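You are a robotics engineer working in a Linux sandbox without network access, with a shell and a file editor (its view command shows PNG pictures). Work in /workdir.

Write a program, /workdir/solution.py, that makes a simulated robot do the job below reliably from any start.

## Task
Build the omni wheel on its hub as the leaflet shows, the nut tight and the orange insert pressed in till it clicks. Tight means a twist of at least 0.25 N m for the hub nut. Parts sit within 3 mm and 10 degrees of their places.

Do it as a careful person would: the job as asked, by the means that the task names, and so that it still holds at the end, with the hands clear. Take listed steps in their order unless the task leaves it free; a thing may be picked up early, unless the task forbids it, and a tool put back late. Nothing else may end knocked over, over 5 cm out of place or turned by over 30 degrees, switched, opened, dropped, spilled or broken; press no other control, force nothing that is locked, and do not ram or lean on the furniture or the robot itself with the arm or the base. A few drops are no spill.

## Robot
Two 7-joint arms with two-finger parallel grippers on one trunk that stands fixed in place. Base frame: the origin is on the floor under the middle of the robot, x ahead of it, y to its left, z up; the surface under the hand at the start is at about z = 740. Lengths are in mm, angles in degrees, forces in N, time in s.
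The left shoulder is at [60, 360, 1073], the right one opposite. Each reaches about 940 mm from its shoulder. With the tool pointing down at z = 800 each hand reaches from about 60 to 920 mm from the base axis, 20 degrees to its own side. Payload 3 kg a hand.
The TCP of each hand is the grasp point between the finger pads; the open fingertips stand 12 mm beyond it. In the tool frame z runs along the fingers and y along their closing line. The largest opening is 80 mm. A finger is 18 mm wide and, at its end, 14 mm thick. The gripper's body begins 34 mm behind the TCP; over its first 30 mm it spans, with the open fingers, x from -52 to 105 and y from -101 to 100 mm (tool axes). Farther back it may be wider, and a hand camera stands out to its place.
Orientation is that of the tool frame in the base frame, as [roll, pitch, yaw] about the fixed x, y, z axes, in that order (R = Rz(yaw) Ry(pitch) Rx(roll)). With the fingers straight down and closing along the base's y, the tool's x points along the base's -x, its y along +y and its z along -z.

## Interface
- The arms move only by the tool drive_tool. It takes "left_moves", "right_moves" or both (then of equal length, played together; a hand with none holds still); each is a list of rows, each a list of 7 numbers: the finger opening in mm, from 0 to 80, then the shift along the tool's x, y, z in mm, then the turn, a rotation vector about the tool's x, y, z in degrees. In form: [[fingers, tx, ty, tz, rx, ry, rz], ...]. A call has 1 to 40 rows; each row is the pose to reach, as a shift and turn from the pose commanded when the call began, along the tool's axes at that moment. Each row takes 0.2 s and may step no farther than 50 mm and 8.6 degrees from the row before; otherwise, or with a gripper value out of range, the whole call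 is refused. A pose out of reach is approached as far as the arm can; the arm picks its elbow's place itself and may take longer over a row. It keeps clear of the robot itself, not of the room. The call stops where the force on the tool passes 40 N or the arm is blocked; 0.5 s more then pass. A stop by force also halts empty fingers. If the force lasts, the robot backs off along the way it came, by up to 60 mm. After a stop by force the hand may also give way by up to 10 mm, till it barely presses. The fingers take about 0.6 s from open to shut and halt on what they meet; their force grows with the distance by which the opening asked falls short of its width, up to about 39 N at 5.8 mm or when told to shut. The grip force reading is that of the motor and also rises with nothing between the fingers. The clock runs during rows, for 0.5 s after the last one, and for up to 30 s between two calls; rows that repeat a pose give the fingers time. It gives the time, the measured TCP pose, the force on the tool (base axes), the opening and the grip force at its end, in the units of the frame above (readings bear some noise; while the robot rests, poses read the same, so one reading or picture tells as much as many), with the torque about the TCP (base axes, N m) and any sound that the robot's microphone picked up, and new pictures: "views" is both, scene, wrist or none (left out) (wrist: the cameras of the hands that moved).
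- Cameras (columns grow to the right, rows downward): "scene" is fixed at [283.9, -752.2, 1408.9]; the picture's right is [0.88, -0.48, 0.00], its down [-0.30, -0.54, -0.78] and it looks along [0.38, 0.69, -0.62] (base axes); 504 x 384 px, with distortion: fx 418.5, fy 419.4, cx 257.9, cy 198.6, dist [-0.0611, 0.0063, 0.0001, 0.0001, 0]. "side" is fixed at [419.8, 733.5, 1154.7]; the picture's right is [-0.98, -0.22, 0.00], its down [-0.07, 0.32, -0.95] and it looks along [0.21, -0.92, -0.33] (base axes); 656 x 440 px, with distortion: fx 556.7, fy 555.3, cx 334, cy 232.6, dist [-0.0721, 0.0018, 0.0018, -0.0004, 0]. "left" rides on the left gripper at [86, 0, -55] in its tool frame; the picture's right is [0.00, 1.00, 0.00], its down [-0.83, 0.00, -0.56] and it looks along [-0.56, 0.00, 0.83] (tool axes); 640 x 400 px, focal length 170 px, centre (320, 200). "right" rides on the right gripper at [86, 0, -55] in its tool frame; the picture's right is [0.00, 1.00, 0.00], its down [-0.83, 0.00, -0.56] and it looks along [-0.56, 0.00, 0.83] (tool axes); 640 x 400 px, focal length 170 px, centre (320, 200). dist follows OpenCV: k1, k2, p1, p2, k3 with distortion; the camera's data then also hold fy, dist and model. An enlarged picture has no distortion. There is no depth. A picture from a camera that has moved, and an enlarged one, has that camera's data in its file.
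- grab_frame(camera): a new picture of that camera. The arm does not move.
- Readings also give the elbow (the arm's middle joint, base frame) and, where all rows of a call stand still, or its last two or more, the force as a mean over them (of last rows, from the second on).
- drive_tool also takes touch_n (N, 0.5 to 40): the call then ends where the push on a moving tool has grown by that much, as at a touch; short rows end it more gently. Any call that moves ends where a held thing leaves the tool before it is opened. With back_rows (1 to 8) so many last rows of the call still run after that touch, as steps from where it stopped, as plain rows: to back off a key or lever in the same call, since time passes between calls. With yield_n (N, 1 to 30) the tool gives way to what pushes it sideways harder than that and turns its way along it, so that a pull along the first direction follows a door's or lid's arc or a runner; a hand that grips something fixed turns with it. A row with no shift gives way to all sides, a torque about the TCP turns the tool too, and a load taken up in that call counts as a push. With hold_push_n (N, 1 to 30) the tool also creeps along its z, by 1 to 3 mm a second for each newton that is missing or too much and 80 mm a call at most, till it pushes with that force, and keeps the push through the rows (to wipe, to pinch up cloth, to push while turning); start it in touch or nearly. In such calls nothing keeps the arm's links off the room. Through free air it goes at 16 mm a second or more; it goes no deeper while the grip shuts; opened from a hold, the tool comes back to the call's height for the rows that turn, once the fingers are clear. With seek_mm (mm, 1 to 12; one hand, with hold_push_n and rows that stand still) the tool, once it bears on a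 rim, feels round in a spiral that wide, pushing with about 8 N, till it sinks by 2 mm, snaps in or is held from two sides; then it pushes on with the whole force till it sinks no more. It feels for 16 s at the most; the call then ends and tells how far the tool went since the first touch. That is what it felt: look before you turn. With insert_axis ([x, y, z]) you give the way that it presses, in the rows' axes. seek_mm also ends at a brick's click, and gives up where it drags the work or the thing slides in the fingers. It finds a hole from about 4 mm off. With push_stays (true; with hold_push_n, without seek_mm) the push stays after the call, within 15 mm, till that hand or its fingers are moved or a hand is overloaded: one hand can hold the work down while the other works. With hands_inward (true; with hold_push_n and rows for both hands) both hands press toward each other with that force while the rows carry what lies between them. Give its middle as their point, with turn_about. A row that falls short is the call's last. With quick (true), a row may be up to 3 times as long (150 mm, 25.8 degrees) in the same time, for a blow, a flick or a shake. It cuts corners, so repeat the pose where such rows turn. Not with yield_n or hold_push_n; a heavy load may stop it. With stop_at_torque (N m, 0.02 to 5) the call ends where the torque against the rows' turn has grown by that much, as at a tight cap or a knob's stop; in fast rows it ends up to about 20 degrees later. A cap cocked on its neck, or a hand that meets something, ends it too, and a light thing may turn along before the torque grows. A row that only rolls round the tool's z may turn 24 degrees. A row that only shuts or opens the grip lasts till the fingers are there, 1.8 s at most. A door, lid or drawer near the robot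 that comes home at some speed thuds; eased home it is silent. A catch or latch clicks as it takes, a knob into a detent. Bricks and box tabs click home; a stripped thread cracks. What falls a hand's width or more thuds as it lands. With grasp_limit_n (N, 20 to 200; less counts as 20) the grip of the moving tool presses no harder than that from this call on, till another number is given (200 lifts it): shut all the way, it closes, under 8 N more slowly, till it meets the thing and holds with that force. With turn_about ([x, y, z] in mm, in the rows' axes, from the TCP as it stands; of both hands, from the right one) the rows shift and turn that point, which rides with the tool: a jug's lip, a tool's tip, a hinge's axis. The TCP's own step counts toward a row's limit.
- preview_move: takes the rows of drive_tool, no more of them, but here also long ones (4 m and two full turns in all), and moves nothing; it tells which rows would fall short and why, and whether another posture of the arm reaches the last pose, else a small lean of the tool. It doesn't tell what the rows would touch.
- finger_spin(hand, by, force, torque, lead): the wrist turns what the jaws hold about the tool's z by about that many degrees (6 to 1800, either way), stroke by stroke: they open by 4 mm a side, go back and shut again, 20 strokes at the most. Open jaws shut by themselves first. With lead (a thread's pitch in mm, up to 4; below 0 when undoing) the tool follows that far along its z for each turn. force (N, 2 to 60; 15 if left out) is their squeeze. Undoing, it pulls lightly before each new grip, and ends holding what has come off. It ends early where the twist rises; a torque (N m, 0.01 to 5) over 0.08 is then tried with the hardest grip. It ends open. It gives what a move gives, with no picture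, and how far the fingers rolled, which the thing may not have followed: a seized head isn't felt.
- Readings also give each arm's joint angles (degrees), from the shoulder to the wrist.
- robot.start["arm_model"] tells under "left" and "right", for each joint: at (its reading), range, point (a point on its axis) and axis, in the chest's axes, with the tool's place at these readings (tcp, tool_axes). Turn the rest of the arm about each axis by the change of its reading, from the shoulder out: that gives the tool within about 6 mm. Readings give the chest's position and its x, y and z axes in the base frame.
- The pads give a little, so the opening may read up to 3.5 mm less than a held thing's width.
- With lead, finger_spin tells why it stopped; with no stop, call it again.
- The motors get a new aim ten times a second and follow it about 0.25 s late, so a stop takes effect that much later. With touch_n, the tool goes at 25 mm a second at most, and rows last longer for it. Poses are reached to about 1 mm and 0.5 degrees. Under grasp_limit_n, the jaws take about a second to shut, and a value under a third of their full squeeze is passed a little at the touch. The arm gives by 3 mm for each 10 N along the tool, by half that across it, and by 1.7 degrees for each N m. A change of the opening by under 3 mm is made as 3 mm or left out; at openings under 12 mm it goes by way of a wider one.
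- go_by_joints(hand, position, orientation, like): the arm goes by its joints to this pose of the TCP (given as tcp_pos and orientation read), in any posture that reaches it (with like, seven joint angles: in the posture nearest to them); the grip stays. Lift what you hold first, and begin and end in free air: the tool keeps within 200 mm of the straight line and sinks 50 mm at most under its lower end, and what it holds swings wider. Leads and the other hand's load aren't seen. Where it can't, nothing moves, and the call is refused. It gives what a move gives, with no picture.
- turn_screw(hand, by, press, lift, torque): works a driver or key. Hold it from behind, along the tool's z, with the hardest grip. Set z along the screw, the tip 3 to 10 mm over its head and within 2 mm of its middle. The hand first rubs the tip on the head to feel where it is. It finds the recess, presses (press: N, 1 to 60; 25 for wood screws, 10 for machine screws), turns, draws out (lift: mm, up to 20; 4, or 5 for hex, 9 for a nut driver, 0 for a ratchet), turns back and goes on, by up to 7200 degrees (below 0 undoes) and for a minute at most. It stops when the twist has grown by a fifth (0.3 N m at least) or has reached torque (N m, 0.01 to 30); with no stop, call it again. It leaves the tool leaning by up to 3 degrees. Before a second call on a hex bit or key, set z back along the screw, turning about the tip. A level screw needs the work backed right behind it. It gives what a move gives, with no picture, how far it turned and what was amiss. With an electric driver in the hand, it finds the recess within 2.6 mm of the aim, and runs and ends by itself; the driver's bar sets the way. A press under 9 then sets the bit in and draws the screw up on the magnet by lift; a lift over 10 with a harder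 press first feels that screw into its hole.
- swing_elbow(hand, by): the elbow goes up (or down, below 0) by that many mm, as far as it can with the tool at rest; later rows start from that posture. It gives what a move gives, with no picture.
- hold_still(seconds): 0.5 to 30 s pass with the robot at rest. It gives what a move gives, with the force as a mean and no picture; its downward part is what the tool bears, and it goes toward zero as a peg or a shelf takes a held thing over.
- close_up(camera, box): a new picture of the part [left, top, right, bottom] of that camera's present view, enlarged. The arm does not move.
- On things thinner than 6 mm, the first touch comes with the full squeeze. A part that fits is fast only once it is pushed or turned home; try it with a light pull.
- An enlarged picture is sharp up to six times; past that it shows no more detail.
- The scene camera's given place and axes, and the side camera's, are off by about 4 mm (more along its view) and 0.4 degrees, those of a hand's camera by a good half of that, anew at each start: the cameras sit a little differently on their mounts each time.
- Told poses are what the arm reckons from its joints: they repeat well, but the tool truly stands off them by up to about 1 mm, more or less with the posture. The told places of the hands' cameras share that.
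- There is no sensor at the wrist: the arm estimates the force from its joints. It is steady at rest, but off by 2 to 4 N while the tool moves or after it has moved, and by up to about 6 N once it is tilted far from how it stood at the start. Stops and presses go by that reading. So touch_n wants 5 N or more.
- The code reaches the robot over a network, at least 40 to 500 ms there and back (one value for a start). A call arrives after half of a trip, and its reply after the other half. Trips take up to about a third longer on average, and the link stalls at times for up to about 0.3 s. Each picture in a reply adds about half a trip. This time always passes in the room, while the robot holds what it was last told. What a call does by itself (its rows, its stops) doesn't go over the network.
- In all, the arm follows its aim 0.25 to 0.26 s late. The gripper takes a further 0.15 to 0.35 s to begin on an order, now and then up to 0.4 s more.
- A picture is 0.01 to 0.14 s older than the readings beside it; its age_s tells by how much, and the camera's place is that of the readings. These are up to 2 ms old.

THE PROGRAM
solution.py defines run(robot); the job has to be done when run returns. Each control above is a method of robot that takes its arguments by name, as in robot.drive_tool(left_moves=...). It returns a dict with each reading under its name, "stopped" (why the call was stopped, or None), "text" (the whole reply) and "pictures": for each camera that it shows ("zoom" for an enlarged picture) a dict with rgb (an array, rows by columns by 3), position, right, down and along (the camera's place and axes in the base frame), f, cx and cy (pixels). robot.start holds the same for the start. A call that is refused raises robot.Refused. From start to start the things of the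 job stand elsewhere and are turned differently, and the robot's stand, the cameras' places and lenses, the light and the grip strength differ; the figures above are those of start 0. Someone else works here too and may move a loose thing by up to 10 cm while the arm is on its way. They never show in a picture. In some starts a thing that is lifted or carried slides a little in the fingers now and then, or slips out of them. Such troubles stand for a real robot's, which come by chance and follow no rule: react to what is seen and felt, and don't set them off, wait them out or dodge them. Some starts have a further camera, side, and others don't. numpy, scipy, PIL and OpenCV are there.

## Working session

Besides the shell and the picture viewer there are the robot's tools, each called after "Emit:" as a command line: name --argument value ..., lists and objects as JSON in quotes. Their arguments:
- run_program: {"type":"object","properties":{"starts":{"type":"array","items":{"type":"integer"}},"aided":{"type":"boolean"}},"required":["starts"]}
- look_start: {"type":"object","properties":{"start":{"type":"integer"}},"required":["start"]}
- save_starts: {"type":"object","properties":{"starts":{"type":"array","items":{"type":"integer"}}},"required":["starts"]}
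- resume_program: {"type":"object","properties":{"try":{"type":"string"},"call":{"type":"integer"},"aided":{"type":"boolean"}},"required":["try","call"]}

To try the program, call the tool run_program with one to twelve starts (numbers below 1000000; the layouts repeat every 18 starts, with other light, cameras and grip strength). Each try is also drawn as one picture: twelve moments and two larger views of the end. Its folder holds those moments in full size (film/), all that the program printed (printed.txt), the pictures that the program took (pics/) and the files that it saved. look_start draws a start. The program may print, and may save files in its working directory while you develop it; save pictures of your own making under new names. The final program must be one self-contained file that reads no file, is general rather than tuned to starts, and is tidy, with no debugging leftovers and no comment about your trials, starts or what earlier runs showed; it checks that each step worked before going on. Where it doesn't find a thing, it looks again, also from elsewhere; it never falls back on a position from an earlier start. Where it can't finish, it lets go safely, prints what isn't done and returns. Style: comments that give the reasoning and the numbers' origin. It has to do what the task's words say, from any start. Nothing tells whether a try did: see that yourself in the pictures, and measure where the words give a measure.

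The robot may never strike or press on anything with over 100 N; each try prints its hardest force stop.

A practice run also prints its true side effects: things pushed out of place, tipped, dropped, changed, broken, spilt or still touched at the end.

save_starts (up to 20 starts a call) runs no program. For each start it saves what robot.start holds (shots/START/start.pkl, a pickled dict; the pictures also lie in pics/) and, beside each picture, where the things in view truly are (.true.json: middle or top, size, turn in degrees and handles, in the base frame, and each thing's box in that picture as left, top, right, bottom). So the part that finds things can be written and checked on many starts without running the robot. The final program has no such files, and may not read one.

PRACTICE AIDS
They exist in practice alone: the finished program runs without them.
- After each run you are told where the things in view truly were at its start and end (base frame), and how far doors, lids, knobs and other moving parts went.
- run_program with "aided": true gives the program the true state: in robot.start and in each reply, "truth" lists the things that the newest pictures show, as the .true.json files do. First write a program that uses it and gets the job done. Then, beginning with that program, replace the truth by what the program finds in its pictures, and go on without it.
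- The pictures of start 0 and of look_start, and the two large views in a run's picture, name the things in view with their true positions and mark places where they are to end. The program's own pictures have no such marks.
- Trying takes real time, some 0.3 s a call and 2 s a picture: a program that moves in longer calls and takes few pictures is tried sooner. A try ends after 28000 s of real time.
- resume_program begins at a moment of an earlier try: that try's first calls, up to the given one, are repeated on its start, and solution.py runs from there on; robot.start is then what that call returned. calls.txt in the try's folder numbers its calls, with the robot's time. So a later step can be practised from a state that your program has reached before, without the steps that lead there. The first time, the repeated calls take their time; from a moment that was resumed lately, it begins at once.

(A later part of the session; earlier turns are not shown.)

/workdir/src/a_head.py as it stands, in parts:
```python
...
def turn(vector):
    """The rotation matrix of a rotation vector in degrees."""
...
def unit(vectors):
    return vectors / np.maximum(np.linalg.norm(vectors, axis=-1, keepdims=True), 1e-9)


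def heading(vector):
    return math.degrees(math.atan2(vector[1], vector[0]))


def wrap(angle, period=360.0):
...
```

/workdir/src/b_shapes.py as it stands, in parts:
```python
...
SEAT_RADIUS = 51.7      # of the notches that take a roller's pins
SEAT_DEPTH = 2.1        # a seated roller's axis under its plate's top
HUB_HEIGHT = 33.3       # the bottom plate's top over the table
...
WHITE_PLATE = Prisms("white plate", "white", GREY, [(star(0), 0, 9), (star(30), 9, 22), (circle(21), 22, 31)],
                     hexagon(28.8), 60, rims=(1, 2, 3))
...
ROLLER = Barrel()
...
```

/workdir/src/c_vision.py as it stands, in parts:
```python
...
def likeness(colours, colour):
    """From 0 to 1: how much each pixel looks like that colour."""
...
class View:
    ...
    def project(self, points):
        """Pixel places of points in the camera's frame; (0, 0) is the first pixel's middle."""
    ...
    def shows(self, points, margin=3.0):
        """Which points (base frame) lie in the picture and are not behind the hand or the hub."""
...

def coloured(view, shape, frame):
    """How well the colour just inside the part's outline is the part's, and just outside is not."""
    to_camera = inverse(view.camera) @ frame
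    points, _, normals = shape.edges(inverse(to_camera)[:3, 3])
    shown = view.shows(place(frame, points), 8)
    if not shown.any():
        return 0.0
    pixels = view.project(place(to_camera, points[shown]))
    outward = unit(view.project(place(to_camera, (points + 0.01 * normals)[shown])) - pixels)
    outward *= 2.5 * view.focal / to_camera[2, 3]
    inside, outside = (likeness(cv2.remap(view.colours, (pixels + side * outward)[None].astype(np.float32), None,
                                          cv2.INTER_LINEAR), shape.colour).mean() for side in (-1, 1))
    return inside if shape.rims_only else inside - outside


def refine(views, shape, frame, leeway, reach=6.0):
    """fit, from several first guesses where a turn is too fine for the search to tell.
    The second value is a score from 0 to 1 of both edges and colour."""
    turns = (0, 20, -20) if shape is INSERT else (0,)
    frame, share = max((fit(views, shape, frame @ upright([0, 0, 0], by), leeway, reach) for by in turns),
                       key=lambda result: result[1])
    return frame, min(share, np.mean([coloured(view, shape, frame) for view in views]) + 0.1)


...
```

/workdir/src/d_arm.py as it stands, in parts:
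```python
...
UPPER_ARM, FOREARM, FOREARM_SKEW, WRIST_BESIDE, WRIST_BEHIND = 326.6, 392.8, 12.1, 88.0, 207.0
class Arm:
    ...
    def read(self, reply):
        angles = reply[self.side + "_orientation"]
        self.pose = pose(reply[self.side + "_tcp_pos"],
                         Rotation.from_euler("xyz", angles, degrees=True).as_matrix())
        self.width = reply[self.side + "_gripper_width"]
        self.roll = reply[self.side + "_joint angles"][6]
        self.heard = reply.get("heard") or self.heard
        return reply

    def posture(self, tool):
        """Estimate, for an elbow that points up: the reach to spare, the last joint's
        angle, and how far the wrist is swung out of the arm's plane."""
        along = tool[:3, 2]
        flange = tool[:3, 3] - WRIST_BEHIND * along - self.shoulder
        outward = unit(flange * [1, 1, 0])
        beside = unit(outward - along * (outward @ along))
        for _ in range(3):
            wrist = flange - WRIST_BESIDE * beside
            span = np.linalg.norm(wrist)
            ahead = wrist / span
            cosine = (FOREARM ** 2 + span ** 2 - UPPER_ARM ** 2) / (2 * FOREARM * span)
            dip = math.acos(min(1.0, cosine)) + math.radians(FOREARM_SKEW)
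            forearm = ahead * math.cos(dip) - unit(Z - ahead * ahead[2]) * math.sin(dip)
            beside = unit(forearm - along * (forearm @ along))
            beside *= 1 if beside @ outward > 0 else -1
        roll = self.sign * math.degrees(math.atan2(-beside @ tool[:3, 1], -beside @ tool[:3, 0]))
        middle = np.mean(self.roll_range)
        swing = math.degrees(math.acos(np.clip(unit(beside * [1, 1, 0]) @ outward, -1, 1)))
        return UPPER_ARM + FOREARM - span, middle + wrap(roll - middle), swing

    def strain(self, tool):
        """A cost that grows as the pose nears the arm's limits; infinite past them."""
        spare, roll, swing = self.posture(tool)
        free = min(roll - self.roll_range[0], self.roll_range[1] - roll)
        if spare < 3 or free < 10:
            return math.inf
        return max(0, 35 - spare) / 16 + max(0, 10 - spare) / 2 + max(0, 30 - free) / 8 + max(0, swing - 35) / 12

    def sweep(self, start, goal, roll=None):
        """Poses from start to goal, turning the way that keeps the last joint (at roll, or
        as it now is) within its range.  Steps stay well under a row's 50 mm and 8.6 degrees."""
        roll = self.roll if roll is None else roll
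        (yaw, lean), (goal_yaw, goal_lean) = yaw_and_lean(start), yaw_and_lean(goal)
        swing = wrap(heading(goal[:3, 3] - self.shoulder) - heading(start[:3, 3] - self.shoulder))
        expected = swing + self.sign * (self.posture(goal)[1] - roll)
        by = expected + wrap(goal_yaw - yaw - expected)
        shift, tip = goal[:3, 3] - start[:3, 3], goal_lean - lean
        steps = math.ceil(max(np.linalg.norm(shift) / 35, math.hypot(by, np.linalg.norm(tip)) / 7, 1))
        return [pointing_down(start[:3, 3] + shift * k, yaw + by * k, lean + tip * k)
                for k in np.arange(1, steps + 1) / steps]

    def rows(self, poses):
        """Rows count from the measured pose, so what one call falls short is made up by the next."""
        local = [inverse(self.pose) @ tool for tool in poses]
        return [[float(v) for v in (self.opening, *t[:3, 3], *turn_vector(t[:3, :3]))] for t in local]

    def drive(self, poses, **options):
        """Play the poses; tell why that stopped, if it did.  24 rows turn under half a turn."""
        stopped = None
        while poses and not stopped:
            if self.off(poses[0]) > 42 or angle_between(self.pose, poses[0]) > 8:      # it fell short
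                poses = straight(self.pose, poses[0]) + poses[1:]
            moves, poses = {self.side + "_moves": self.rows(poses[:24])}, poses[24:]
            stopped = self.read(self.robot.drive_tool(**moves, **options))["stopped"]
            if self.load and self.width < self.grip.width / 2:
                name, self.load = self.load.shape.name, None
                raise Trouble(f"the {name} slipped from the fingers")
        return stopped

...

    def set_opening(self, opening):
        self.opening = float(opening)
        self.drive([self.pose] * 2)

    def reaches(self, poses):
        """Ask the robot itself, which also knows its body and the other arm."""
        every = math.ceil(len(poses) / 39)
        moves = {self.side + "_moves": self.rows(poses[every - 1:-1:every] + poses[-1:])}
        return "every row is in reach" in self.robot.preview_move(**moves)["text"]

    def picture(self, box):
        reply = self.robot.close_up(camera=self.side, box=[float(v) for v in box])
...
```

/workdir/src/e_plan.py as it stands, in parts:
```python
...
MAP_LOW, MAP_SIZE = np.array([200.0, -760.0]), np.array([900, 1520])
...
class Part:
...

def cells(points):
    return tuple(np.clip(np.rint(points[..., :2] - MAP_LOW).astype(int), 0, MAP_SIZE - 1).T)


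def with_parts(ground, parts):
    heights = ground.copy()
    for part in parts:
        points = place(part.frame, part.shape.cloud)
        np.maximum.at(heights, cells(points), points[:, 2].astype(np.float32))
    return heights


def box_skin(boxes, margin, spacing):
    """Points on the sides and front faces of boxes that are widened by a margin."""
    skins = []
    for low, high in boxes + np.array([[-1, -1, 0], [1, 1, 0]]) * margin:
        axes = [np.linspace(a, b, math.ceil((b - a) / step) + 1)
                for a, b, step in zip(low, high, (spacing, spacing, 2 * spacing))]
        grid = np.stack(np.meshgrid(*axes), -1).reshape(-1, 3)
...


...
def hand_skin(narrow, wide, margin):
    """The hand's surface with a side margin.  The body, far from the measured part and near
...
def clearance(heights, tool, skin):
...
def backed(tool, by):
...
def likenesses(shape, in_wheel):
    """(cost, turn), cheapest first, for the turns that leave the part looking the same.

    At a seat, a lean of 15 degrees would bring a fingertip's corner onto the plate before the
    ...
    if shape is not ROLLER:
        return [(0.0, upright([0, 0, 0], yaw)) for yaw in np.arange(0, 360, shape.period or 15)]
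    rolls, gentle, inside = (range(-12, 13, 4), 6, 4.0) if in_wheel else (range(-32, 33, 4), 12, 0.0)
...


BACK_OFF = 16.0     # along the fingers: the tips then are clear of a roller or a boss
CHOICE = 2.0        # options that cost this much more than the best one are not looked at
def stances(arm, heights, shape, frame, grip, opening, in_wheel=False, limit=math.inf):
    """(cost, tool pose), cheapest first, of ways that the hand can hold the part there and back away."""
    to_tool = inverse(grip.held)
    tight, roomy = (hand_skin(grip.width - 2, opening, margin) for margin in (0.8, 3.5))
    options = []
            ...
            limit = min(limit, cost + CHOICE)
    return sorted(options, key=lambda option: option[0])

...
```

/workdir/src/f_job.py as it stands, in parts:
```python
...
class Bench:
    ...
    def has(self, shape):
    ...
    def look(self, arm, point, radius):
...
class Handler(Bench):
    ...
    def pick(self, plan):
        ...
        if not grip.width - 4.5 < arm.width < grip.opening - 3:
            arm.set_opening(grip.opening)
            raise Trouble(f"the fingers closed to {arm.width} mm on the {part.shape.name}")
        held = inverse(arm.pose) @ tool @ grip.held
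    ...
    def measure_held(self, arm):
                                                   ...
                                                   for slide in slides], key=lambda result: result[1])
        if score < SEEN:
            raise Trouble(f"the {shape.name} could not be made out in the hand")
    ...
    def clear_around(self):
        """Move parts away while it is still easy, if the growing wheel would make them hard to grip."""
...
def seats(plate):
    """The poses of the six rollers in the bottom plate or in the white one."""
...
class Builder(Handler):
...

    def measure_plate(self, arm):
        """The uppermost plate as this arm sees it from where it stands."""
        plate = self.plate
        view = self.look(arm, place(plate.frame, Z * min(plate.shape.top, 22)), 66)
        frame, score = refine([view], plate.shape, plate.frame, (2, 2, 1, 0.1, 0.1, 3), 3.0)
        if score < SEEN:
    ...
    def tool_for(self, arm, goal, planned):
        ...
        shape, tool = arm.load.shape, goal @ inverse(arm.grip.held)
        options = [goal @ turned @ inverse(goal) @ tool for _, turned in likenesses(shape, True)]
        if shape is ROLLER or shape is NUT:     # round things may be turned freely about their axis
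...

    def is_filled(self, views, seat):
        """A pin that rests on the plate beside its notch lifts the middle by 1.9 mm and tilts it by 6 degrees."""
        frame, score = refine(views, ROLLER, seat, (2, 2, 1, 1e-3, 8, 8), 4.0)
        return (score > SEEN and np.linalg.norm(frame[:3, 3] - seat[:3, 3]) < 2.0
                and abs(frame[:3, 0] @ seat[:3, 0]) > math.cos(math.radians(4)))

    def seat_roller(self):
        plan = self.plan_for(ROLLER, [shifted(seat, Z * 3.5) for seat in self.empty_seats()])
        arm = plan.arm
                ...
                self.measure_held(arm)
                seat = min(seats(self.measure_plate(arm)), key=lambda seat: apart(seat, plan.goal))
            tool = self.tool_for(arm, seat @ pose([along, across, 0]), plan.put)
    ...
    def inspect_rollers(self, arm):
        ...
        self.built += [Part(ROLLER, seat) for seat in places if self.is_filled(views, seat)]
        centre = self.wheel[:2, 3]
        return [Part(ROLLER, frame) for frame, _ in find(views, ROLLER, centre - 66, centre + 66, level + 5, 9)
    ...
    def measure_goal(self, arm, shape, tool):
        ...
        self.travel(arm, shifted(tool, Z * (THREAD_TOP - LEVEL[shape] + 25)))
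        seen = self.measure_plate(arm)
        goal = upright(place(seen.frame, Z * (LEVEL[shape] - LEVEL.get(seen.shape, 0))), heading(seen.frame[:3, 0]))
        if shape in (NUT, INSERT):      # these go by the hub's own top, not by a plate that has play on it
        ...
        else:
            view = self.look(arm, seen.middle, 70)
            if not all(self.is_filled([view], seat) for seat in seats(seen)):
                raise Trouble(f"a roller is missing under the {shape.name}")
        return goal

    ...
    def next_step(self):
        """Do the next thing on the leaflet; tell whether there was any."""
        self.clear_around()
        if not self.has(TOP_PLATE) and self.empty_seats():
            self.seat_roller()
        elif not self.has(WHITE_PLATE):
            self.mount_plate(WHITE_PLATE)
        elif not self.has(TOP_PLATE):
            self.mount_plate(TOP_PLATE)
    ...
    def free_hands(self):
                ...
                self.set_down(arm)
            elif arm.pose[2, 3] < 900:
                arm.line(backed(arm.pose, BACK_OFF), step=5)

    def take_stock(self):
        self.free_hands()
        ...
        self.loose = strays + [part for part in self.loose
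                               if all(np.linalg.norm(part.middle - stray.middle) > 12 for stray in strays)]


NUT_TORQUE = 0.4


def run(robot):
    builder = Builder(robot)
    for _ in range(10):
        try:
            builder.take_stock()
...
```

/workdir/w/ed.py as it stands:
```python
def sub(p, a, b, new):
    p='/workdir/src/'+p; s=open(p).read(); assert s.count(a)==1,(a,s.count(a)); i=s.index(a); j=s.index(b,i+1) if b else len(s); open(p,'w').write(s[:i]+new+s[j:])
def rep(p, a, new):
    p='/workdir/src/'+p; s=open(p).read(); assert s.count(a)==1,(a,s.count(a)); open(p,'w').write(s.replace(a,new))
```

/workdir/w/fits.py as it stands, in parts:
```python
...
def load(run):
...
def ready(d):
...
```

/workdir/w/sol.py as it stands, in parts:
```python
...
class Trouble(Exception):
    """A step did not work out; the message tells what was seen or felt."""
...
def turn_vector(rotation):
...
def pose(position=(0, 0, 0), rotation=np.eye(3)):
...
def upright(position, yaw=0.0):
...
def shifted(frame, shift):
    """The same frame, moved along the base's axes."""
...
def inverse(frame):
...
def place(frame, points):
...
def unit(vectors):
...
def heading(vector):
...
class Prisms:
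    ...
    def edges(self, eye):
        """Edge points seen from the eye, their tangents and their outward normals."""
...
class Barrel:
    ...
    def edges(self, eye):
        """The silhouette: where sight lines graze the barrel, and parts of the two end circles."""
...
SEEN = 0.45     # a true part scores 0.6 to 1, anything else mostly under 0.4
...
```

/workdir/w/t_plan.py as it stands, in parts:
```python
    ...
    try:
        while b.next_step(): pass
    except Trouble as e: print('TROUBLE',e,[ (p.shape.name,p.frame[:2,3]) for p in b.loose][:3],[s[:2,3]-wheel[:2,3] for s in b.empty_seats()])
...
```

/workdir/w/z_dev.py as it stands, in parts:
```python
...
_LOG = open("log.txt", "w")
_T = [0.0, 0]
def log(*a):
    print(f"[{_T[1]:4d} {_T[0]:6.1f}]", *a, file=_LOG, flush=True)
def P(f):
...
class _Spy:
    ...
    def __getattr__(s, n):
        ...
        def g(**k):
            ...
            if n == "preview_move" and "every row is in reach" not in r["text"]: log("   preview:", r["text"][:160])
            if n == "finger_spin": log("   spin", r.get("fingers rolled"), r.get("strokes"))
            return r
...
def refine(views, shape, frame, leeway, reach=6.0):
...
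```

```bash
cd /workdir && PYTHONPATH=w python - <<'EOF'
from ed import *
rep('b_shapes.py',"SEAT_DEPTH = 2.1 ","SEAT_DEPTH = 2.8 ")
sub('d_arm.py','''        local = [inverse(self.pose) @ tool for tool in poses]''','    def drive(','''        rows, rotation = [], np.zeros(3)
        for tool in poses:
            local = inverse(self.pose) @ tool
            short = turn_vector(local[:3, :3])      # past half a turn, go on the long way round
            rotation = min(short, short - 360 * unit(short), key=lambda way: np.linalg.norm(way - rotation))
            rows.append([float(v) for v in (self.opening, *local[:3, 3], *rotation)])
        return rows

''')
sub('d_arm.py','    def set_opening(self','    def reaches(','''    def set_opening(self, opening):
        """The gripper may begin late, so wait till it is there, or till it stands still and squeezes."""
        self.opening = float(opening)
        for _ in range(4):
            before = self.width
            self.drive([self.pose] * 3)
            if abs(self.width - opening) < 1.5 or opening < self.width and (
                    self.squeeze > 25 or self.squeeze > 8 and abs(self.width - before) < 0.3):
                return

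''')
rep('d_arm.py','''        self.roll = reply[''','''        self.squeeze = reply[self.side + "_grip_force"]
        self.roll = reply[''')
sub('e_plan.py','def with_parts','def box_skin','''@functools.lru_cache(100)
def footprint(shape, numbers):
    """The map's cells under a part, and its heights there; numbers are those of its pose."""
    points = place(np.reshape(numbers, (4, 4)), shape.cloud)
    points = points[np.argsort(-points[:, 2])]
    highest = points[np.unique(np.ravel_multi_index(cells(points), MAP_SIZE), return_index=True)[1]]
    return cells(highest), highest[:, 2]


def with_parts(ground, parts):
    heights = ground.copy()
    for part in parts:
        under, tops = footprint(part.shape, tuple(part.frame.flat))
        heights[under] = np.maximum(heights[under], tops)
    return heights


''')
p='f_job.py'
rep(p,'''            arm.set_opening(grip.opening)
            raise Trouble(f"the fingers closed to {arm.width} mm on the {part.shape.name}")''','''            raise Trouble(f"the fingers closed to {arm.width} mm on the {part.shape.name}")''')
rep(p,'''            elif arm.pose[2, 3] < 900:
''','''            elif arm.pose[2, 3] < 900:
                if arm.opening == 0 and arm.width > 1:
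                    arm.set_opening(min(arm.width + 7, 80))
''')
sub(p,'    def is_filled(','    def seat_roller(','''    def is_filled(self, views, seat):
        """A pin that rests on the plate beside its notch would lift the roller's middle by 2.2 mm,
        shift it by over 1 mm, and tilt it by 7 degrees."""
        frame, score = refine(views, ROLLER, seat, (1, 1, 0.3, 1e-3, 0.7, 3), 4.0)
        return (score > SEEN and np.linalg.norm(frame[:3, 3] - seat[:3, 3]) < 2.2
                and abs(frame[:3, 0] @ seat[:3, 0]) > math.cos(math.radians(4.5)))

''')
sub(p,'''        plate = self.plate
        plate.frame = upright(plate.frame[:3, 3], heading(
''','        centre = self.wheel[:2, 3]','''        seen = self.measure_plate(views)
        level = seats(seen)[0][2, 3]
        self.built = [part for part in self.built if part.shape is not ROLLER or part.frame[2, 3] < level - 8]
        self.built += [Part(ROLLER, seat) for seat, there in zip(seats(self.plate), seats(seen))
                       if self.is_filled(views, there)]
''')
sub(p,'    def measure_plate(self, arm):','        if score < SEEN:','''    def plate_view(self, arm):
        return self.look(arm, place(self.plate.frame, Z * min(self.plate.shape.top, 22)), 68)

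    def measure_plate(self, views):
        """The uppermost plate as an arm sees it from where it stands."""
        plate = self.plate
        frame, score = refine(views, plate.shape, plate.frame, (2, 2, 1, 0.1, 0.1, 3), 3.0)
''')
rep(p,"seats(self.measure_plate(arm))","seats(self.measure_plate([self.plate_view(arm)]))")
rep(p,"        seen = self.measure_plate(arm)\n","        view = self.plate_view(arm)\n        seen = self.measure_plate([view])\n")
sub(p,'''        else:
            view = self.look(arm, seen.middle, 70)''','        return goal','''        elif not all(self.is_filled([view], seat) for seat in seats(seen)):
            raise Trouble(f"a roller is missing under the {shape.name}")
''')
rep(p,"        self.clear_around()\n","")
rep(p,"""        elif not self.has(WHITE_PLATE):
""","""        elif not self.has(WHITE_PLATE):
            self.clear_around()
""")
rep(p,'''if all(np.linalg.norm(part.middle - stray.middle) > 12 for stray in strays)]
''','''if all(np.linalg.norm(part.middle - stray.middle) > 12 for stray in strays)]
        self.clear_around()
''')
rep(p,"for _ in range(10):\n        try","for _ in range(TROUBLES):\n        try")
rep(p,"NUT_TORQUE = 0.4\n","NUT_TORQUE = 0.4\nTROUBLES = 20\n")
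EOF
python - <<'EOF'
p='/workdir/w/z_dev.py'; s=open(p).read()
s=s.replace('''            if n == "finger_spin"''','''            if "time" in r: print(_T[1], n, r["time"], *[(r[a + "_tcp_pos"], r[a + "_orientation"], r[a + "_joint angles"], r[a + "_gripper_width"], r[a + "_grip_force"], r[a + "_ft_force"]) for a in ("left", "right") if a + "_moves" in k or k.get("hand") == a], file=_JL, flush=True)
            if n == "finger_spin"''')
s=s.replace('_T = [0.0, 0]','_T = [0.0, 0]\n_JL = open("joints.txt", "w")\nTROUBLES = 5')
open(p,'w').write(s)
EOF
cd w; sed -i 's/^        while b.next_step(): pass/        b.clear_around()\n&/' t_plan.py; python -m cProfile -s tottime t_plan.py 10 8 | head -22 | cut -c1-250
cat > t_fill.py <<'EOF'
from fits import *
for run in sys.argv[1:]:
    out=[]
    for d in load(run):
        if d['shape']=='roller' and d['leeway'][4]==8 and d['result'][1]>.3:
            seat=shifted(d['guess'],-.7*Z); f,s=refine(ready(d),ROLLER,seat,(1,1,.3,1e-3,.7,3),4.)
            out.append((len(d['V']),s,np.linalg.norm(f[:3,3]-seat[:3,3]),np.degrees(np.arccos(abs(f[:3,0]@seat[:3,0]))),f[2,3]-seat[2,3]))
    o=np.array(out)
    for n in (1,2): print(run,n,(o[:,0]==n).sum(),np.percentile(o[o[:,0]==n,1:],[0,10,50,90,100],axis=0).T)
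EOF
python t_fill.py 018_start0 018_start10
```

```text
10: [aside roller [854. -19.] r15.0 nf] [aside roller [838.  42.] l12.6 nf] [aside roller [ 713. -105.] r0.1 nf] r0.5 l0.5 l0.7 l0.5 l2.6 r5.9 Wl0.5 r0.0 r0.2 l0.1 l0.3 r1.2 l2.3 Tr0.5 Nl0.0 Il0.2 t 60
8: l0.6 l1.2 r1.9 r1.9 l2.1 r3.1 [aside roller [827. -50.] r2.8 ] Wl0.2 l0.7 r0.7 r0.9 r0.9 r1.0 [aside roller [ 529. -230.] l9.4 nf] l0.1 Tr0.0 Nr0.1 Ir0.1 t 40
         20785876 function calls (20770168 primitive calls) in 101.587 seconds

   Ordered by: internal time

   ncalls  tottime  percall  cumtime  percall filename:lineno(function)
   129766   21.844    0.000   62.178    0.000 sol.py:601(posture)
  1562823   11.387    0.000   20.672    0.000 _linalg.py:2623(norm)
    56727    8.481    0.000    8.481    0.000 sol.py:65(place)
    53784    8.440    0.000   31.913    0.001 sol.py:776(clearance)
  1167894    8.349    0.000   24.558    0.000 sol.py:69(unit)
    53920    7.322    0.000   14.126    0.000 sol.py:736(cells)
  1352846    6.108    0.000    6.108    0.000 {method 'reduce' of 'numpy.ufunc' objects}
   194883    5.860    0.000    6.670    0.000 _methods.py:98(_clip)
     6573    2.533    0.000   96.798    0.015 sol.py:847(stances)
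   129766    2.270    0.000    6.289    0.000 fromnumeric.py:3735(mean)
   129766    1.295    0.000    4.019    0.000 _methods.py:117(_mean)
   394725    1.274    0.000    1.274    0.000 {method 'dot' of 'numpy.ndarray' objects}
   129766    1.145    0.000    1.241    0.000 _methods.py:75(_count_reduce_items)
   194883    1.022    0.000    9.272    0.000 fromnumeric.py:2241(clip)
    55724    0.861    0.000    0.861    0.000 {method 'astype' of 'numpy.ndarray' objects}
018_start0 1 44 [[ 0.79  0.81  0.95  1.    1.  ]
 [ 0.24  0.31  0.61  1.1   1.69]
 [ 0.03  0.07  0.2   1.06  1.78]
 [-0.47 -0.4  -0.05  0.25  0.51]]
018_start0 2 48 [[ 0.47  0.49  0.83  0.9   0.9 ]
 [ 0.38  0.81  1.34  1.92  2.42]
 [ 0.09  0.15  0.4   0.73  1.04]
 [-0.93 -0.81 -0.48 -0.16 -0.06]]
018_start10 1 31 [[ 0.77  0.79  0.86  1.    1.  ]
 [ 0.15  0.2   0.32  0.72  0.9 ]
 [ 0.04  0.09  0.21  0.51  0.82]
 [-0.3  -0.22 -0.14  0.39  0.61]]
018_start10 2 49 [[ 0.47  0.48  0.81  0.87  0.88]
 [ 0.95  1.19  1.38  1.75  1.88]
 [ 0.04  0.12  0.31  0.53  0.76]
 [-0.36 -0.14  0.09  0.23  0.38]]
```

```bash
cd /workdir && PYTHONPATH=w python - <<'EOF'
from ed import *
rep('a_head.py','''def heading(vector):''','''def dot(a, b):
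    return (a * b).sum(-1, keepdims=True)


def heading(vector):''')
rep('a_head.py',"np.maximum(np.linalg.norm(vectors, axis=-1, keepdims=True), 1e-9)","np.sqrt(dot(vectors, vectors) + 1e-18)")
sub('d_arm.py','    def posture(self, tool):','    def sweep(','''    def posture(self, tool):
        """Estimate, for an elbow that points up: the reach to spare, the last joint's angle, and
        how far the wrist is swung out of the arm's plane.  It takes a stack of poses, too."""
        x, y, along, position = np.moveaxis(tool[..., :3, :], -1, 0)
        flange = position - WRIST_BEHIND * along - self.shoulder
        outward = unit(flange * [1, 1, 0])
        beside = unit(outward - along * dot(outward, along))
        for _ in range(3):
            wrist = flange - WRIST_BESIDE * beside
            span = np.sqrt(dot(wrist, wrist))
            ahead = wrist / span
            cosine = (FOREARM ** 2 + span ** 2 - UPPER_ARM ** 2) / (2 * FOREARM * span)
            dip = np.arccos(np.minimum(1.0, cosine)) + math.radians(FOREARM_SKEW)
            forearm = ahead * np.cos(dip) - unit(Z - ahead * ahead[..., 2:]) * np.sin(dip)
            beside = unit(forearm - along * dot(forearm, along))
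            beside *= np.sign(dot(beside, outward))
        roll = self.sign * np.degrees(np.arctan2(-dot(beside, y), -dot(beside, x)))
        middle = sum(self.roll_range) / 2
        swing = np.degrees(np.arccos(np.minimum(dot(unit(beside * [1, 1, 0]), outward), 1)))
        return UPPER_ARM + FOREARM - span[..., 0], middle + wrap(roll[..., 0] - middle), swing[..., 0]

    def strain(self, tool):
        """A cost that grows as the pose nears the arm's limits; infinite past them.  The estimate
        is good to about 1 mm for the reach, and to about 10 degrees for the last joint."""
        spare, roll, swing = self.posture(tool)
        free = np.minimum(roll - self.roll_range[0], self.roll_range[1] - roll)
        excess = np.maximum([(35 - spare) / 16, (10 - spare) / 2, (30 - free) / 8, (swing - 35) / 12], 0)
        return np.where((spare < 3) | (free < 10), np.inf, excess.sum(0))

''')
rep('e_plan.py','''    """(cost, turn), cheapest first, for the turns that leave the part looking the same.
''','''    """The costs and the poses of the turns that leave the part looking the same.
''')
sub('e_plan.py','''        return [(0.0, upright([0, 0, 0], yaw)) for yaw''','BACK_OFF = ','''        yaws = np.arange(0, 360, shape.period or 15)
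        return np.zeros(len(yaws)), np.array([upright([0, 0, 0], yaw) for yaw in yaws])
    rolls, gentle, inside = (range(-12, 13, 4), 6, 4.0) if in_wheel else (range(-32, 33, 4), 12, 0.0)
    turns = list(itertools.product(rolls, (0, 1)))
    return (np.array([(roll / gentle) ** 2 + inside * end for roll, end in turns]),
            np.array([pose(rotation=turn(X * roll) @ turn(Z * 180 * end)) for roll, end in turns]))


''')
sub('e_plan.py','''    to_tool = inverse(grip.held)
    tight, roomy''','''    return sorted(options, key=lambda option: option[0])''','''    costs, turns = likenesses(shape, in_wheel)
    tools = frame @ turns @ inverse(grip.held)
    costs = np.where(tools[:, 2, 2] < -0.75, costs + arm.strain(tools), np.inf)     # leaning 41 degrees at most
    tight, roomy = (hand_skin(grip.width - 2, opening, margin) for margin in (0.8, 3.5))
    options = []
    for index in np.argsort(costs):
        cost, tool = costs[index], tools[index]
        if not cost < limit:
            break
        room = clearance(heights, tool, tight)
        if room > 0.3 and clearance(heights, backed(tool, BACK_OFF), tight) > 0.3:
            cost += np.clip(1 - clearance(heights, tool, roomy), 0, 6) / 2 + max(0.0, 2 - room)
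            options.append((cost, tool))
            limit = min(limit, cost + CHOICE)
''')
sub('e_plan.py','def cells(points):','@functools.lru_cache(100)','''def cells(points):
    return tuple(np.clip((points[..., k] - (MAP_LOW[k] - 0.5)).astype(int), 0, MAP_SIZE[k] - 1) for k in (0, 1))


''')
rep('f_job.py',"for _, turned in likenesses(shape, True)]","for turned in likenesses(shape, True)[1]]")
sub('c_vision.py','def coloured(','def refine(','''def coloured(view, shape, frame):
    """For each edge point in view: whether the colour just inside is the part's, and just outside is not."""
    to_camera = inverse(view.camera) @ frame
    points, _, normals = shape.edges(inverse(to_camera)[:3, 3])
    shown = view.shows(place(frame, points), 8)
    if not shown.any():
        return np.zeros(1)
    pixels = view.project(place(to_camera, points[shown]))
    outward = unit(view.project(place(to_camera, (points + 0.01 * normals)[shown])) - pixels)
    outward *= 2.5 * view.focal / to_camera[2, 3]
    inside, outside = (likeness(cv2.remap(view.colours, (pixels + side * outward)[None].astype(np.float32), None,
                                          cv2.INTER_LINEAR)[0], shape.colour) for side in (-1, 1))
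    return inside if shape.rims_only else inside - outside


''')
rep('c_vision.py',"np.mean([coloured(view, shape, frame) for view in views]) + 0.1","np.concatenate([coloured(view, shape, frame) for view in views]).mean() + 0.1")
EOF
cd w;  python t_plan.py 10 8 | cut -c1-250; python t_fill.py 018_start0 | grep "^018"; cd ..; ./build.sh dev
```

```text
10: [aside roller [854. -19.] r15.0 nf] [aside roller [838.  42.] l12.6 nf] [aside roller [ 713. -105.] r0.1 nf] r0.5 l0.5 l0.7 l0.5 l2.6 r5.9 Wl0.5 r0.0 r0.2 l0.1 l0.3 r1.2 l2.3 Tr0.5 Nl0.0 Il0.2 t 13
8: l0.6 l1.2 r1.9 r1.9 l2.1 r3.1 [aside roller [827. -50.] r2.8 ] Wl0.2 l0.7 r0.7 r0.9 r0.9 r1.0 [aside roller [ 529. -230.] l9.4 nf] l0.1 Tr0.0 Nr0.1 Ir0.1 t 15
018_start0 1 44 [[ 0.79  0.81  0.95  1.    1.  ]
018_start0 2 48 [[ 0.76  0.77  0.83  0.9   0.9 ]
1609 solution.py
```

Emit:
run_program --starts '[1,2,3,4,5,10]'

```text
start 1: the program ran to its end; ended at 1267 s after 503 calls; force stops 0; side effects: none; picture: runs/019_start1/film.png
truly, at the start (base frame, mm): white middle plate middle [779.0, 166.0, 755.0], turned -20.0 degrees; blue top plate middle [767.0, -163.0, 749.0], turned -167.0 degrees; red roller middle [849.0, 297.0, 750.0], turned 89.0 degrees; red roller middle [599.0, 70.0, 750.0], turned 163.0 degrees; red roller middle [582.0, -5.0, 750.0], turned 15.0 degrees; red roller middle [458.0, 47.0, 750.0], turned -44.0 degrees; red roller middle [680.0, 300.0, 750.0], turned -121.0 degrees; red roller middle [642.0, 336.0, 750.0], turned 55.0 degrees; red roller middle [566.0, -80.0, 750.0], turned -59.0 degrees; red roller middle [657.0, -101.0, 758.0], turned -96.0 degrees; red roller middle [600.0, -222.0, 758.0], turned -87.0 degrees; red roller middle [658.0,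 -327.0, 750.0], turned 155.0 degrees; red roller middle [422.0, -201.0, 750.0], turned 58.0 degrees; red roller middle [532.0, -264.0, 750.0], turned 76.0 degrees; hub nut middle [492.0, -68.0, 745.0], turned -34.0 degrees; orange hub insert middle [524.0, -185.0, 749.0], turned 66.0 degrees
truly, at the end (base frame, mm): white middle plate middle [690.0, 10.0, 788.0], turned -34.0 degrees; blue top plate middle [690.0, 10.0, 804.0], turned -155.0 degrees; red roller middle [742.0, 6.0, 792.0], turned -4.0 degrees; red roller middle [647.0, 40.0, 770.0], turned 145.0 degrees; red roller middle [643.0, -12.0, 770.0], turned 26.0 degrees; red roller middle [694.0, 62.0, 770.0], turned -94.0 degrees; red roller middle [719.0, 53.0, 792.0], turned -124.0 degrees; red roller middle [638.0, 14.0, 792.0], turned -4.0 degrees; red roller middle [733.0, -19.0, 770.0], turned -34.0 degrees; red roller middle [686.0, -42.0, 770.0], turned -95.0 degrees; red roller middle [737.0, 33.0, 770.0], turned -154.0 degrees; red roller middle [660.0, -33.0, 792.0], turned -124.0 degrees; red roller middle [668.0, 57.0, 792.0], turned 115.0 degrees; red roller middle [712.0, -36.0, 792.0], turned 115.0 degrees; hub nut middle [690.0, 10.0, 818.0], turned -40.0 degrees; orange hub insert middle [524.0, -185.0, 749.0], turned 66.0 degrees
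Looking again, since the fingers closed to 34.4 mm on the roller
Looking again, since the fingers closed to 34.0 mm on the roller
Looking again, since the nut does not get tight
Looking again, since no loose nut is in sight
Looking again, since no loose nut is in sight
Not in the wheel: 1 x nut, 1 x insert
calls 503 time 1267.0

start 2: the program ran to its end; ended at 843 s after 407 calls; force stops 0; side effects: none; picture: runs/019_start2/film.png
truly, at the start (base frame, mm): white middle plate middle [774.0, 202.0, 755.0], turned 90.0 degrees; blue top plate middle [749.0, -185.0, 749.0], turned 177.0 degrees; red roller middle [484.0, -108.0, 750.0], turned -74.0 degrees; red roller middle [465.0, 101.0, 750.0], turned 32.0 degrees; red roller middle [596.0, 273.0, 750.0], turned 86.0 degrees; red roller middle [672.0, 269.0, 750.0], turned 100.0 degrees; red roller middle [785.0, 62.0, 750.0], turned 168.0 degrees; red roller middle [538.0, 47.0, 750.0], turned -135.0 degrees; red roller middle [738.0, -291.0, 750.0], turned -78.0 degrees; red roller middle [810.0, -344.0, 750.0], turned -48.0 degrees; red roller middle [563.0, -358.0, 750.0], turned -22.0 degrees; red roller middle [798.0, -6.0, 750.0], turned -49.0 degrees; red roller middle [468.0, 8.0, 750.0], turned 83.0 degrees; red roller middle [562.0, -1.0, 750.0], turned 83.0 degrees; hub nut middle [413.0, -151.0, 745.0], turned 93.0 degrees; orange hub insert middle [816.0, -85.0, 749.0], turned 101.0 degrees
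truly, at the end (base frame, mm): white middle plate middle [690.0, -40.0, 788.0], turned 87.0 degrees; blue top plate middle [690.0, -40.0, 804.0], turned -153.0 degrees; red roller middle [692.0, 12.0, 770.0], turned -93.0 degrees; red roller middle [718.0, 4.0, 792.0], turned 56.0 degrees; red roller middle [638.0, -37.0, 792.0], turned 177.0 degrees; red roller middle [662.0, -83.0, 792.0], turned -123.0 degrees; red roller middle [646.0, -11.0, 770.0], turned 147.0 degrees; red roller middle [643.0, -63.0, 770.0], turned -153.0 degrees; red roller middle [737.0, -17.0, 770.0], turned 27.0 degrees; red roller middle [714.0, -86.0, 792.0], turned -63.0 degrees; red roller middle [742.0, -42.0, 792.0], turned -3.0 degrees; red roller middle [667.0, 7.0, 792.0], turned -63.0 degrees; red roller middle [734.0, -68.0, 770.0], turned 147.0 degrees; red roller middle [688.0, -92.0, 770.0], turned 87.0 degrees; hub nut middle [690.0, -40.0, 818.0], turned 87.0 degrees; orange hub insert middle [690.0, -40.0, 825.0], turned 88.0 degrees
The wheel is built.
calls 407 time 842.9

start 3: the program ran to its end; ended at 680 s after 425 calls; force stops 0; side effects: none; picture: runs/019_start3/film.png
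truly, at the start (base frame, mm): white middle plate middle [767.0, 173.0, 755.0], turned 91.0 degrees; blue top plate middle [771.0, -187.0, 749.0], turned -3.0 degrees; red roller middle [516.0, 340.0, 750.0], turned -83.0 degrees; red roller middle [686.0, 321.0, 750.0], turned 58.0 degrees; red roller middle [522.0, 16.0, 750.0], turned 68.0 degrees; red roller middle [462.0, 155.0, 750.0], turned 110.0 degrees; red roller middle [822.0, -65.0, 750.0], turned 9.0 degrees; red roller middle [760.0, 284.0, 750.0], turned -48.0 degrees; red roller middle [746.0, -77.0, 750.0], turned -87.0 degrees; red roller middle [703.0, -300.0, 750.0], turned -12.0 degrees; red roller middle [455.0, 17.0, 750.0], turned -32.0 degrees; red roller middle [798.0, 1.0, 750.0], turned 63.0 degrees; red roller middle [528.0, -222.0, 750.0], turned 3.0 degrees; red roller middle [640.0, -185.0, 758.0], turned -34.0 degrees; hub nut middle [458.0, -211.0, 745.0], turned 12.0 degrees; orange hub insert middle [590.0, -24.0, 749.0], turned 110.0 degrees
truly, at the end (base frame, mm): white middle plate middle [690.0, 10.0, 788.0], turned 91.0 degrees; blue top plate middle [771.0, -187.0, 749.0], turned -3.0 degrees; red roller middle [742.0, 11.0, 792.0], turned -179.0 degrees; red roller middle [715.0, 56.0, 792.0], turned 61.0 degrees; red roller middle [645.0, -17.0, 770.0], turned 31.0 degrees; red roller middle [734.0, 37.0, 770.0], turned 31.0 degrees; red roller middle [822.0, -65.0, 750.0], turned 9.0 degrees; red roller middle [664.0, 55.0, 792.0], turned -59.0 degrees; red roller middle [691.0, -42.0, 770.0], turned -89.0 degrees; red roller middle [665.0, -35.0, 792.0], turned 61.0 degrees; red roller middle [644.0, 35.0, 770.0], turned -29.0 degrees; red roller middle [689.0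, 62.0, 770.0], turned 92.0 degrees; red roller middle [638.0, 9.0, 792.0], turned 1.0 degrees; red roller middle [735.0, -15.0, 770.0], turned -29.0 degrees; hub nut middle [458.0, -211.0, 745.0], turned 12.0 degrees; orange hub insert middle [590.0, -24.0, 749.0], turned 110.0 degrees
Looking again, since the right hand fell short
Looking again, since the right hand fell short
Looking again, since the right hand did not arrive: it fell short
Looking again, since the right hand fell short
Looking again, since the right hand did not arrive: it fell short
Not in the wheel: 1 x roller, 1 x top plate, 1 x nut, 1 x insert
calls 425 time 679.7

start 4: the program ran to its end; ended at 898 s after 465 calls; force stops 1, the hardest at 40 N; side effects: none; picture: runs/019_start4/film.png
truly, at the start (base frame, mm): white middle plate middle [757.0, 275.0, 755.0], turned -92.0 degrees; blue top plate middle [773.0, -112.0, 749.0], turned -98.0 degrees; red roller middle [790.0, 394.0, 750.0], turned -161.0 degrees; red roller middle [661.0, 299.0, 758.0], turned -164.0 degrees; red roller middle [533.0, 368.0, 750.0], turned 43.0 degrees; red roller middle [523.0, 434.0, 750.0], turned -53.0 degrees; red roller middle [688.0, 400.0, 750.0], turned -98.0 degrees; red roller middle [457.0, 112.0, 750.0], turned 127.0 degrees; red roller middle [551.0, -251.0, 750.0], turned 25.0 degrees; red roller middle [490.0, -26.0, 750.0], turned 97.0 degrees; red roller middle [432.0, -63.0, 750.0], turned -141.0 degrees; red roller middle [817.0, 93.0, 750.0], turned 147.0 degrees; red roller middle [661.0, -9.0, 758.0], turned 7.0 degrees; red roller middle [557.0, 58.0, 750.0], turned -47.0 degrees; hub nut middle [542.0, 132.0, 745.0], turned 87.0 degrees; orange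 hub insert middle [483.0, 223.0, 749.0], turned 175.0 degrees
truly, at the end (base frame, mm): white middle plate middle [689.0, 110.0, 788.0], turned -91.0 degrees; blue top plate middle [773.0, -112.0, 749.0], turned -98.0 degrees; red roller middle [790.0, 394.0, 750.0], turned -161.0 degrees; red roller middle [735.0, 136.0, 770.0], turned -150.0 degrees; red roller middle [734.0, 83.0, 770.0], turned -30.0 degrees; red roller middle [664.0, 155.0, 792.0], turned -61.0 degrees; red roller middle [690.0, 163.0, 770.0], turned -90.0 degrees; red roller middle [690.0, 58.0, 770.0], turned 90.0 degrees; red roller middle [742.0, 109.0, 792.0], turned -1.0 degrees; red roller middle [645.0, 84.0, 770.0], turned 30.0 degrees; red roller middle [637.0, 111.0, 792.0], turned -180.0 degrees; red roller middle [663.0, 65.0, 792.0], turned 60.0 degrees; red roller middle [716.0, 155.0, 792.0], turned 59.0 degrees; red roller middle [645.0, 137.0, 770.0], turned -31.0 degrees; hub nut middle [542.0, 132.0, 745.0], turned 87.0 degrees; orange hub insert middle [483.0, 223.0, 749.0], turned 175.0 degrees
Looking again, since the fingers closed to 0.0 mm on the roller
Looking again, since the fingers closed to 34.0 mm on the roller
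Looking again, since the white plate is no longer where it was
Looking again, since the fingers closed to 34.5 mm on the roller
Looking again, since the hand met something on its way down to the roller
Not in the wheel: 1 x roller, 1 x top plate, 1 x nut, 1 x insert
calls 465 time 897.5

start 5: the program ran to its end; ended at 853 s after 380 calls; force stops 0; side effects: none; picture: runs/019_start5/film.png
truly, at the start (base frame, mm): white middle plate middle [764.0, 207.0, 755.0], turned -84.0 degrees; blue top plate middle [751.0, -206.0, 749.0], turned -93.0 degrees; red roller middle [407.0, 173.0, 750.0], turned 53.0 degrees; red roller middle [630.0, 153.0, 758.0], turned 97.0 degrees; red roller middle [796.0, 50.0, 750.0], turned 56.0 degrees; red roller middle [632.0, 318.0, 750.0], turned 102.0 degrees; red roller middle [494.0, 165.0, 750.0], turned 164.0 degrees; red roller middle [491.0, -81.0, 750.0], turned -124.0 degrees; red roller middle [561.0, -8.0, 750.0], turned 172.0 degrees; red roller middle [548.0, -313.0, 750.0], turned 124.0 degrees; red roller middle [492.0, -259.0, 750.0], turned -20.0 degrees; red roller middle [485.0, 55.0, 750.0], turned -41.0 degrees; red roller middle [542.0, -173.0, 750.0], turned -102.0 degrees; red roller middle [442.0, 113.0, 750.0], turned 94.0 degrees; hub nut middle [479.0, -153.0, 745.0], turned 96.0 degrees; orange hub insert middle [799.0, -26.0, 749.0], turned 29.0 degrees
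truly, at the end (base frame, mm): white middle plate middle [690.0, 10.0, 788.0], turned -89.0 degrees; blue top plate middle [751.0, -206.0, 749.0], turned -93.0 degrees; red roller middle [407.0, 173.0, 750.0], turned 53.0 degrees; red roller middle [689.0, 63.0, 770.0], turned 91.0 degrees; red roller middle [439.0, -21.0, 750.0], turned 43.0 degrees; red roller middle [632.0, 318.0, 750.0], turned 102.0 degrees; red roller middle [735.0, 37.0, 770.0], turned -149.0 degrees; red roller middle [692.0, -42.0, 770.0], turned -89.0 degrees; red roller middle [645.0, 36.0, 770.0], turned 151.0 degrees; red roller middle [548.0, -313.0, 750.0], turned 124.0 degrees; red roller middle [492.0, -259.0, 750.0], turned -20.0 degrees; red roller middle [646.0, -16.0, 770.0], turned 31.0 degrees; red roller middle [736.0, -14.0, 770.0], turned -28.0 degrees; red roller middle [442.0, 113.0, 750.0], turned 94.0 degrees; hub nut middle [479.0, -153.0, 745.0], turned 96.0 degrees; orange hub insert middle [524.0, 240.0, 749.0], turned 59.0 degrees
Looking again, since the fingers closed to 34.2 mm on the roller
Looking again, since the fingers closed to 34.0 mm on the roller
Looking again, since the fingers closed to 34.0 mm on the roller
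Looking again, since the fingers closed to 34.2 mm on the roller
Looking again, since the fingers closed to 34.2 mm on the roller
Not in the wheel: 6 x roller, 1 x top plate, 1 x nut, 1 x insert
calls 380 time 852.5

start 10: the program ran to its end; ended at 1038 s after 456 calls; force stops 1, the hardest at 40 N; side effects: none; picture: runs/019_start10/film.png
truly, at the start (base frame, mm): white middle plate middle [828.0, 172.0, 755.0], turned -11.0 degrees; blue top plate middle [823.0, -154.0, 749.0], turned -108.0 degrees; red roller middle [535.0, 254.0, 750.0], turned -32.0 degrees; red roller middle [680.0, 334.0, 750.0], turned -83.0 degrees; red roller middle [838.0, 42.0, 750.0], turned 141.0 degrees; red roller middle [574.0, 152.0, 750.0], turned -108.0 degrees; red roller middle [535.0, -165.0, 750.0], turned 110.0 degrees; red roller middle [670.0, 215.0, 758.0], turned 112.0 degrees; red roller middle [522.0, -236.0, 750.0], turned -46.0 degrees; red roller middle [509.0, -61.0, 750.0], turned -4.0 degrees; red roller middle [713.0, -105.0, 758.0], turned 162.0 degrees; red roller middle [854.0, -19.0, 750.0], turned 73.0 degrees; red roller middle [737.0, -298.0, 750.0], turned 112.0 degrees; red roller middle [677.0, -289.0, 750.0], turned -142.0 degrees; hub nut middle [519.0, 15.0, 745.0], turned -147.0 degrees; orange hub insert middle [614.0, 84.0, 749.0], turned 81.0 degrees
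truly, at the end (base frame, mm): white middle plate middle [740.0, 10.0, 788.0], turned -29.0 degrees; blue top plate middle [823.0, -154.0, 749.0], turned -108.0 degrees; red roller middle [714.0, 55.0, 792.0], turned -60.0 degrees; red roller middle [680.0, 334.0, 750.0], turned -83.0 degrees; red roller middle [695.0, 35.0, 770.0], turned 150.0 degrees; red roller middle [696.0, -16.0, 770.0], turned 30.0 degrees; red roller middle [785.0, 37.0, 770.0], turned 31.0 degrees; red roller middle [740.0, 62.0, 770.0], turned 90.0 degrees; red roller middle [523.0, -239.0, 750.0], turned -45.0 degrees; red roller middle [741.0, -42.0, 770.0], turned -89.0 degrees; red roller middle [452.0, -206.0, 750.0], turned -180.0 degrees; red roller middle [714.0, -35.0, 792.0], turned 61.0 degrees; red roller middle [688.0, 10.0, 792.0], turned -179.0 degrees; red roller middle [786.0, -15.0, 770.0], turned -30.0 degrees; hub nut middle [519.0, 15.0, 745.0], turned -147.0 degrees; orange hub insert middle [614.0, 84.0, 749.0], turned 81.0 degrees
Looking again, since the fingers closed to 34.1 mm on the roller
Looking again, since the fingers closed to 34.1 mm on the roller
Looking again, since the fingers closed to 34.1 mm on the roller
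Looking again, since the fingers closed to 34.1 mm on the roller
Looking again, since the fingers closed to 34.1 mm on the roller
Not in the wheel: 3 x roller, 1 x top plate, 1 x nut, 1 x insert
calls 456 time 1037.4
```

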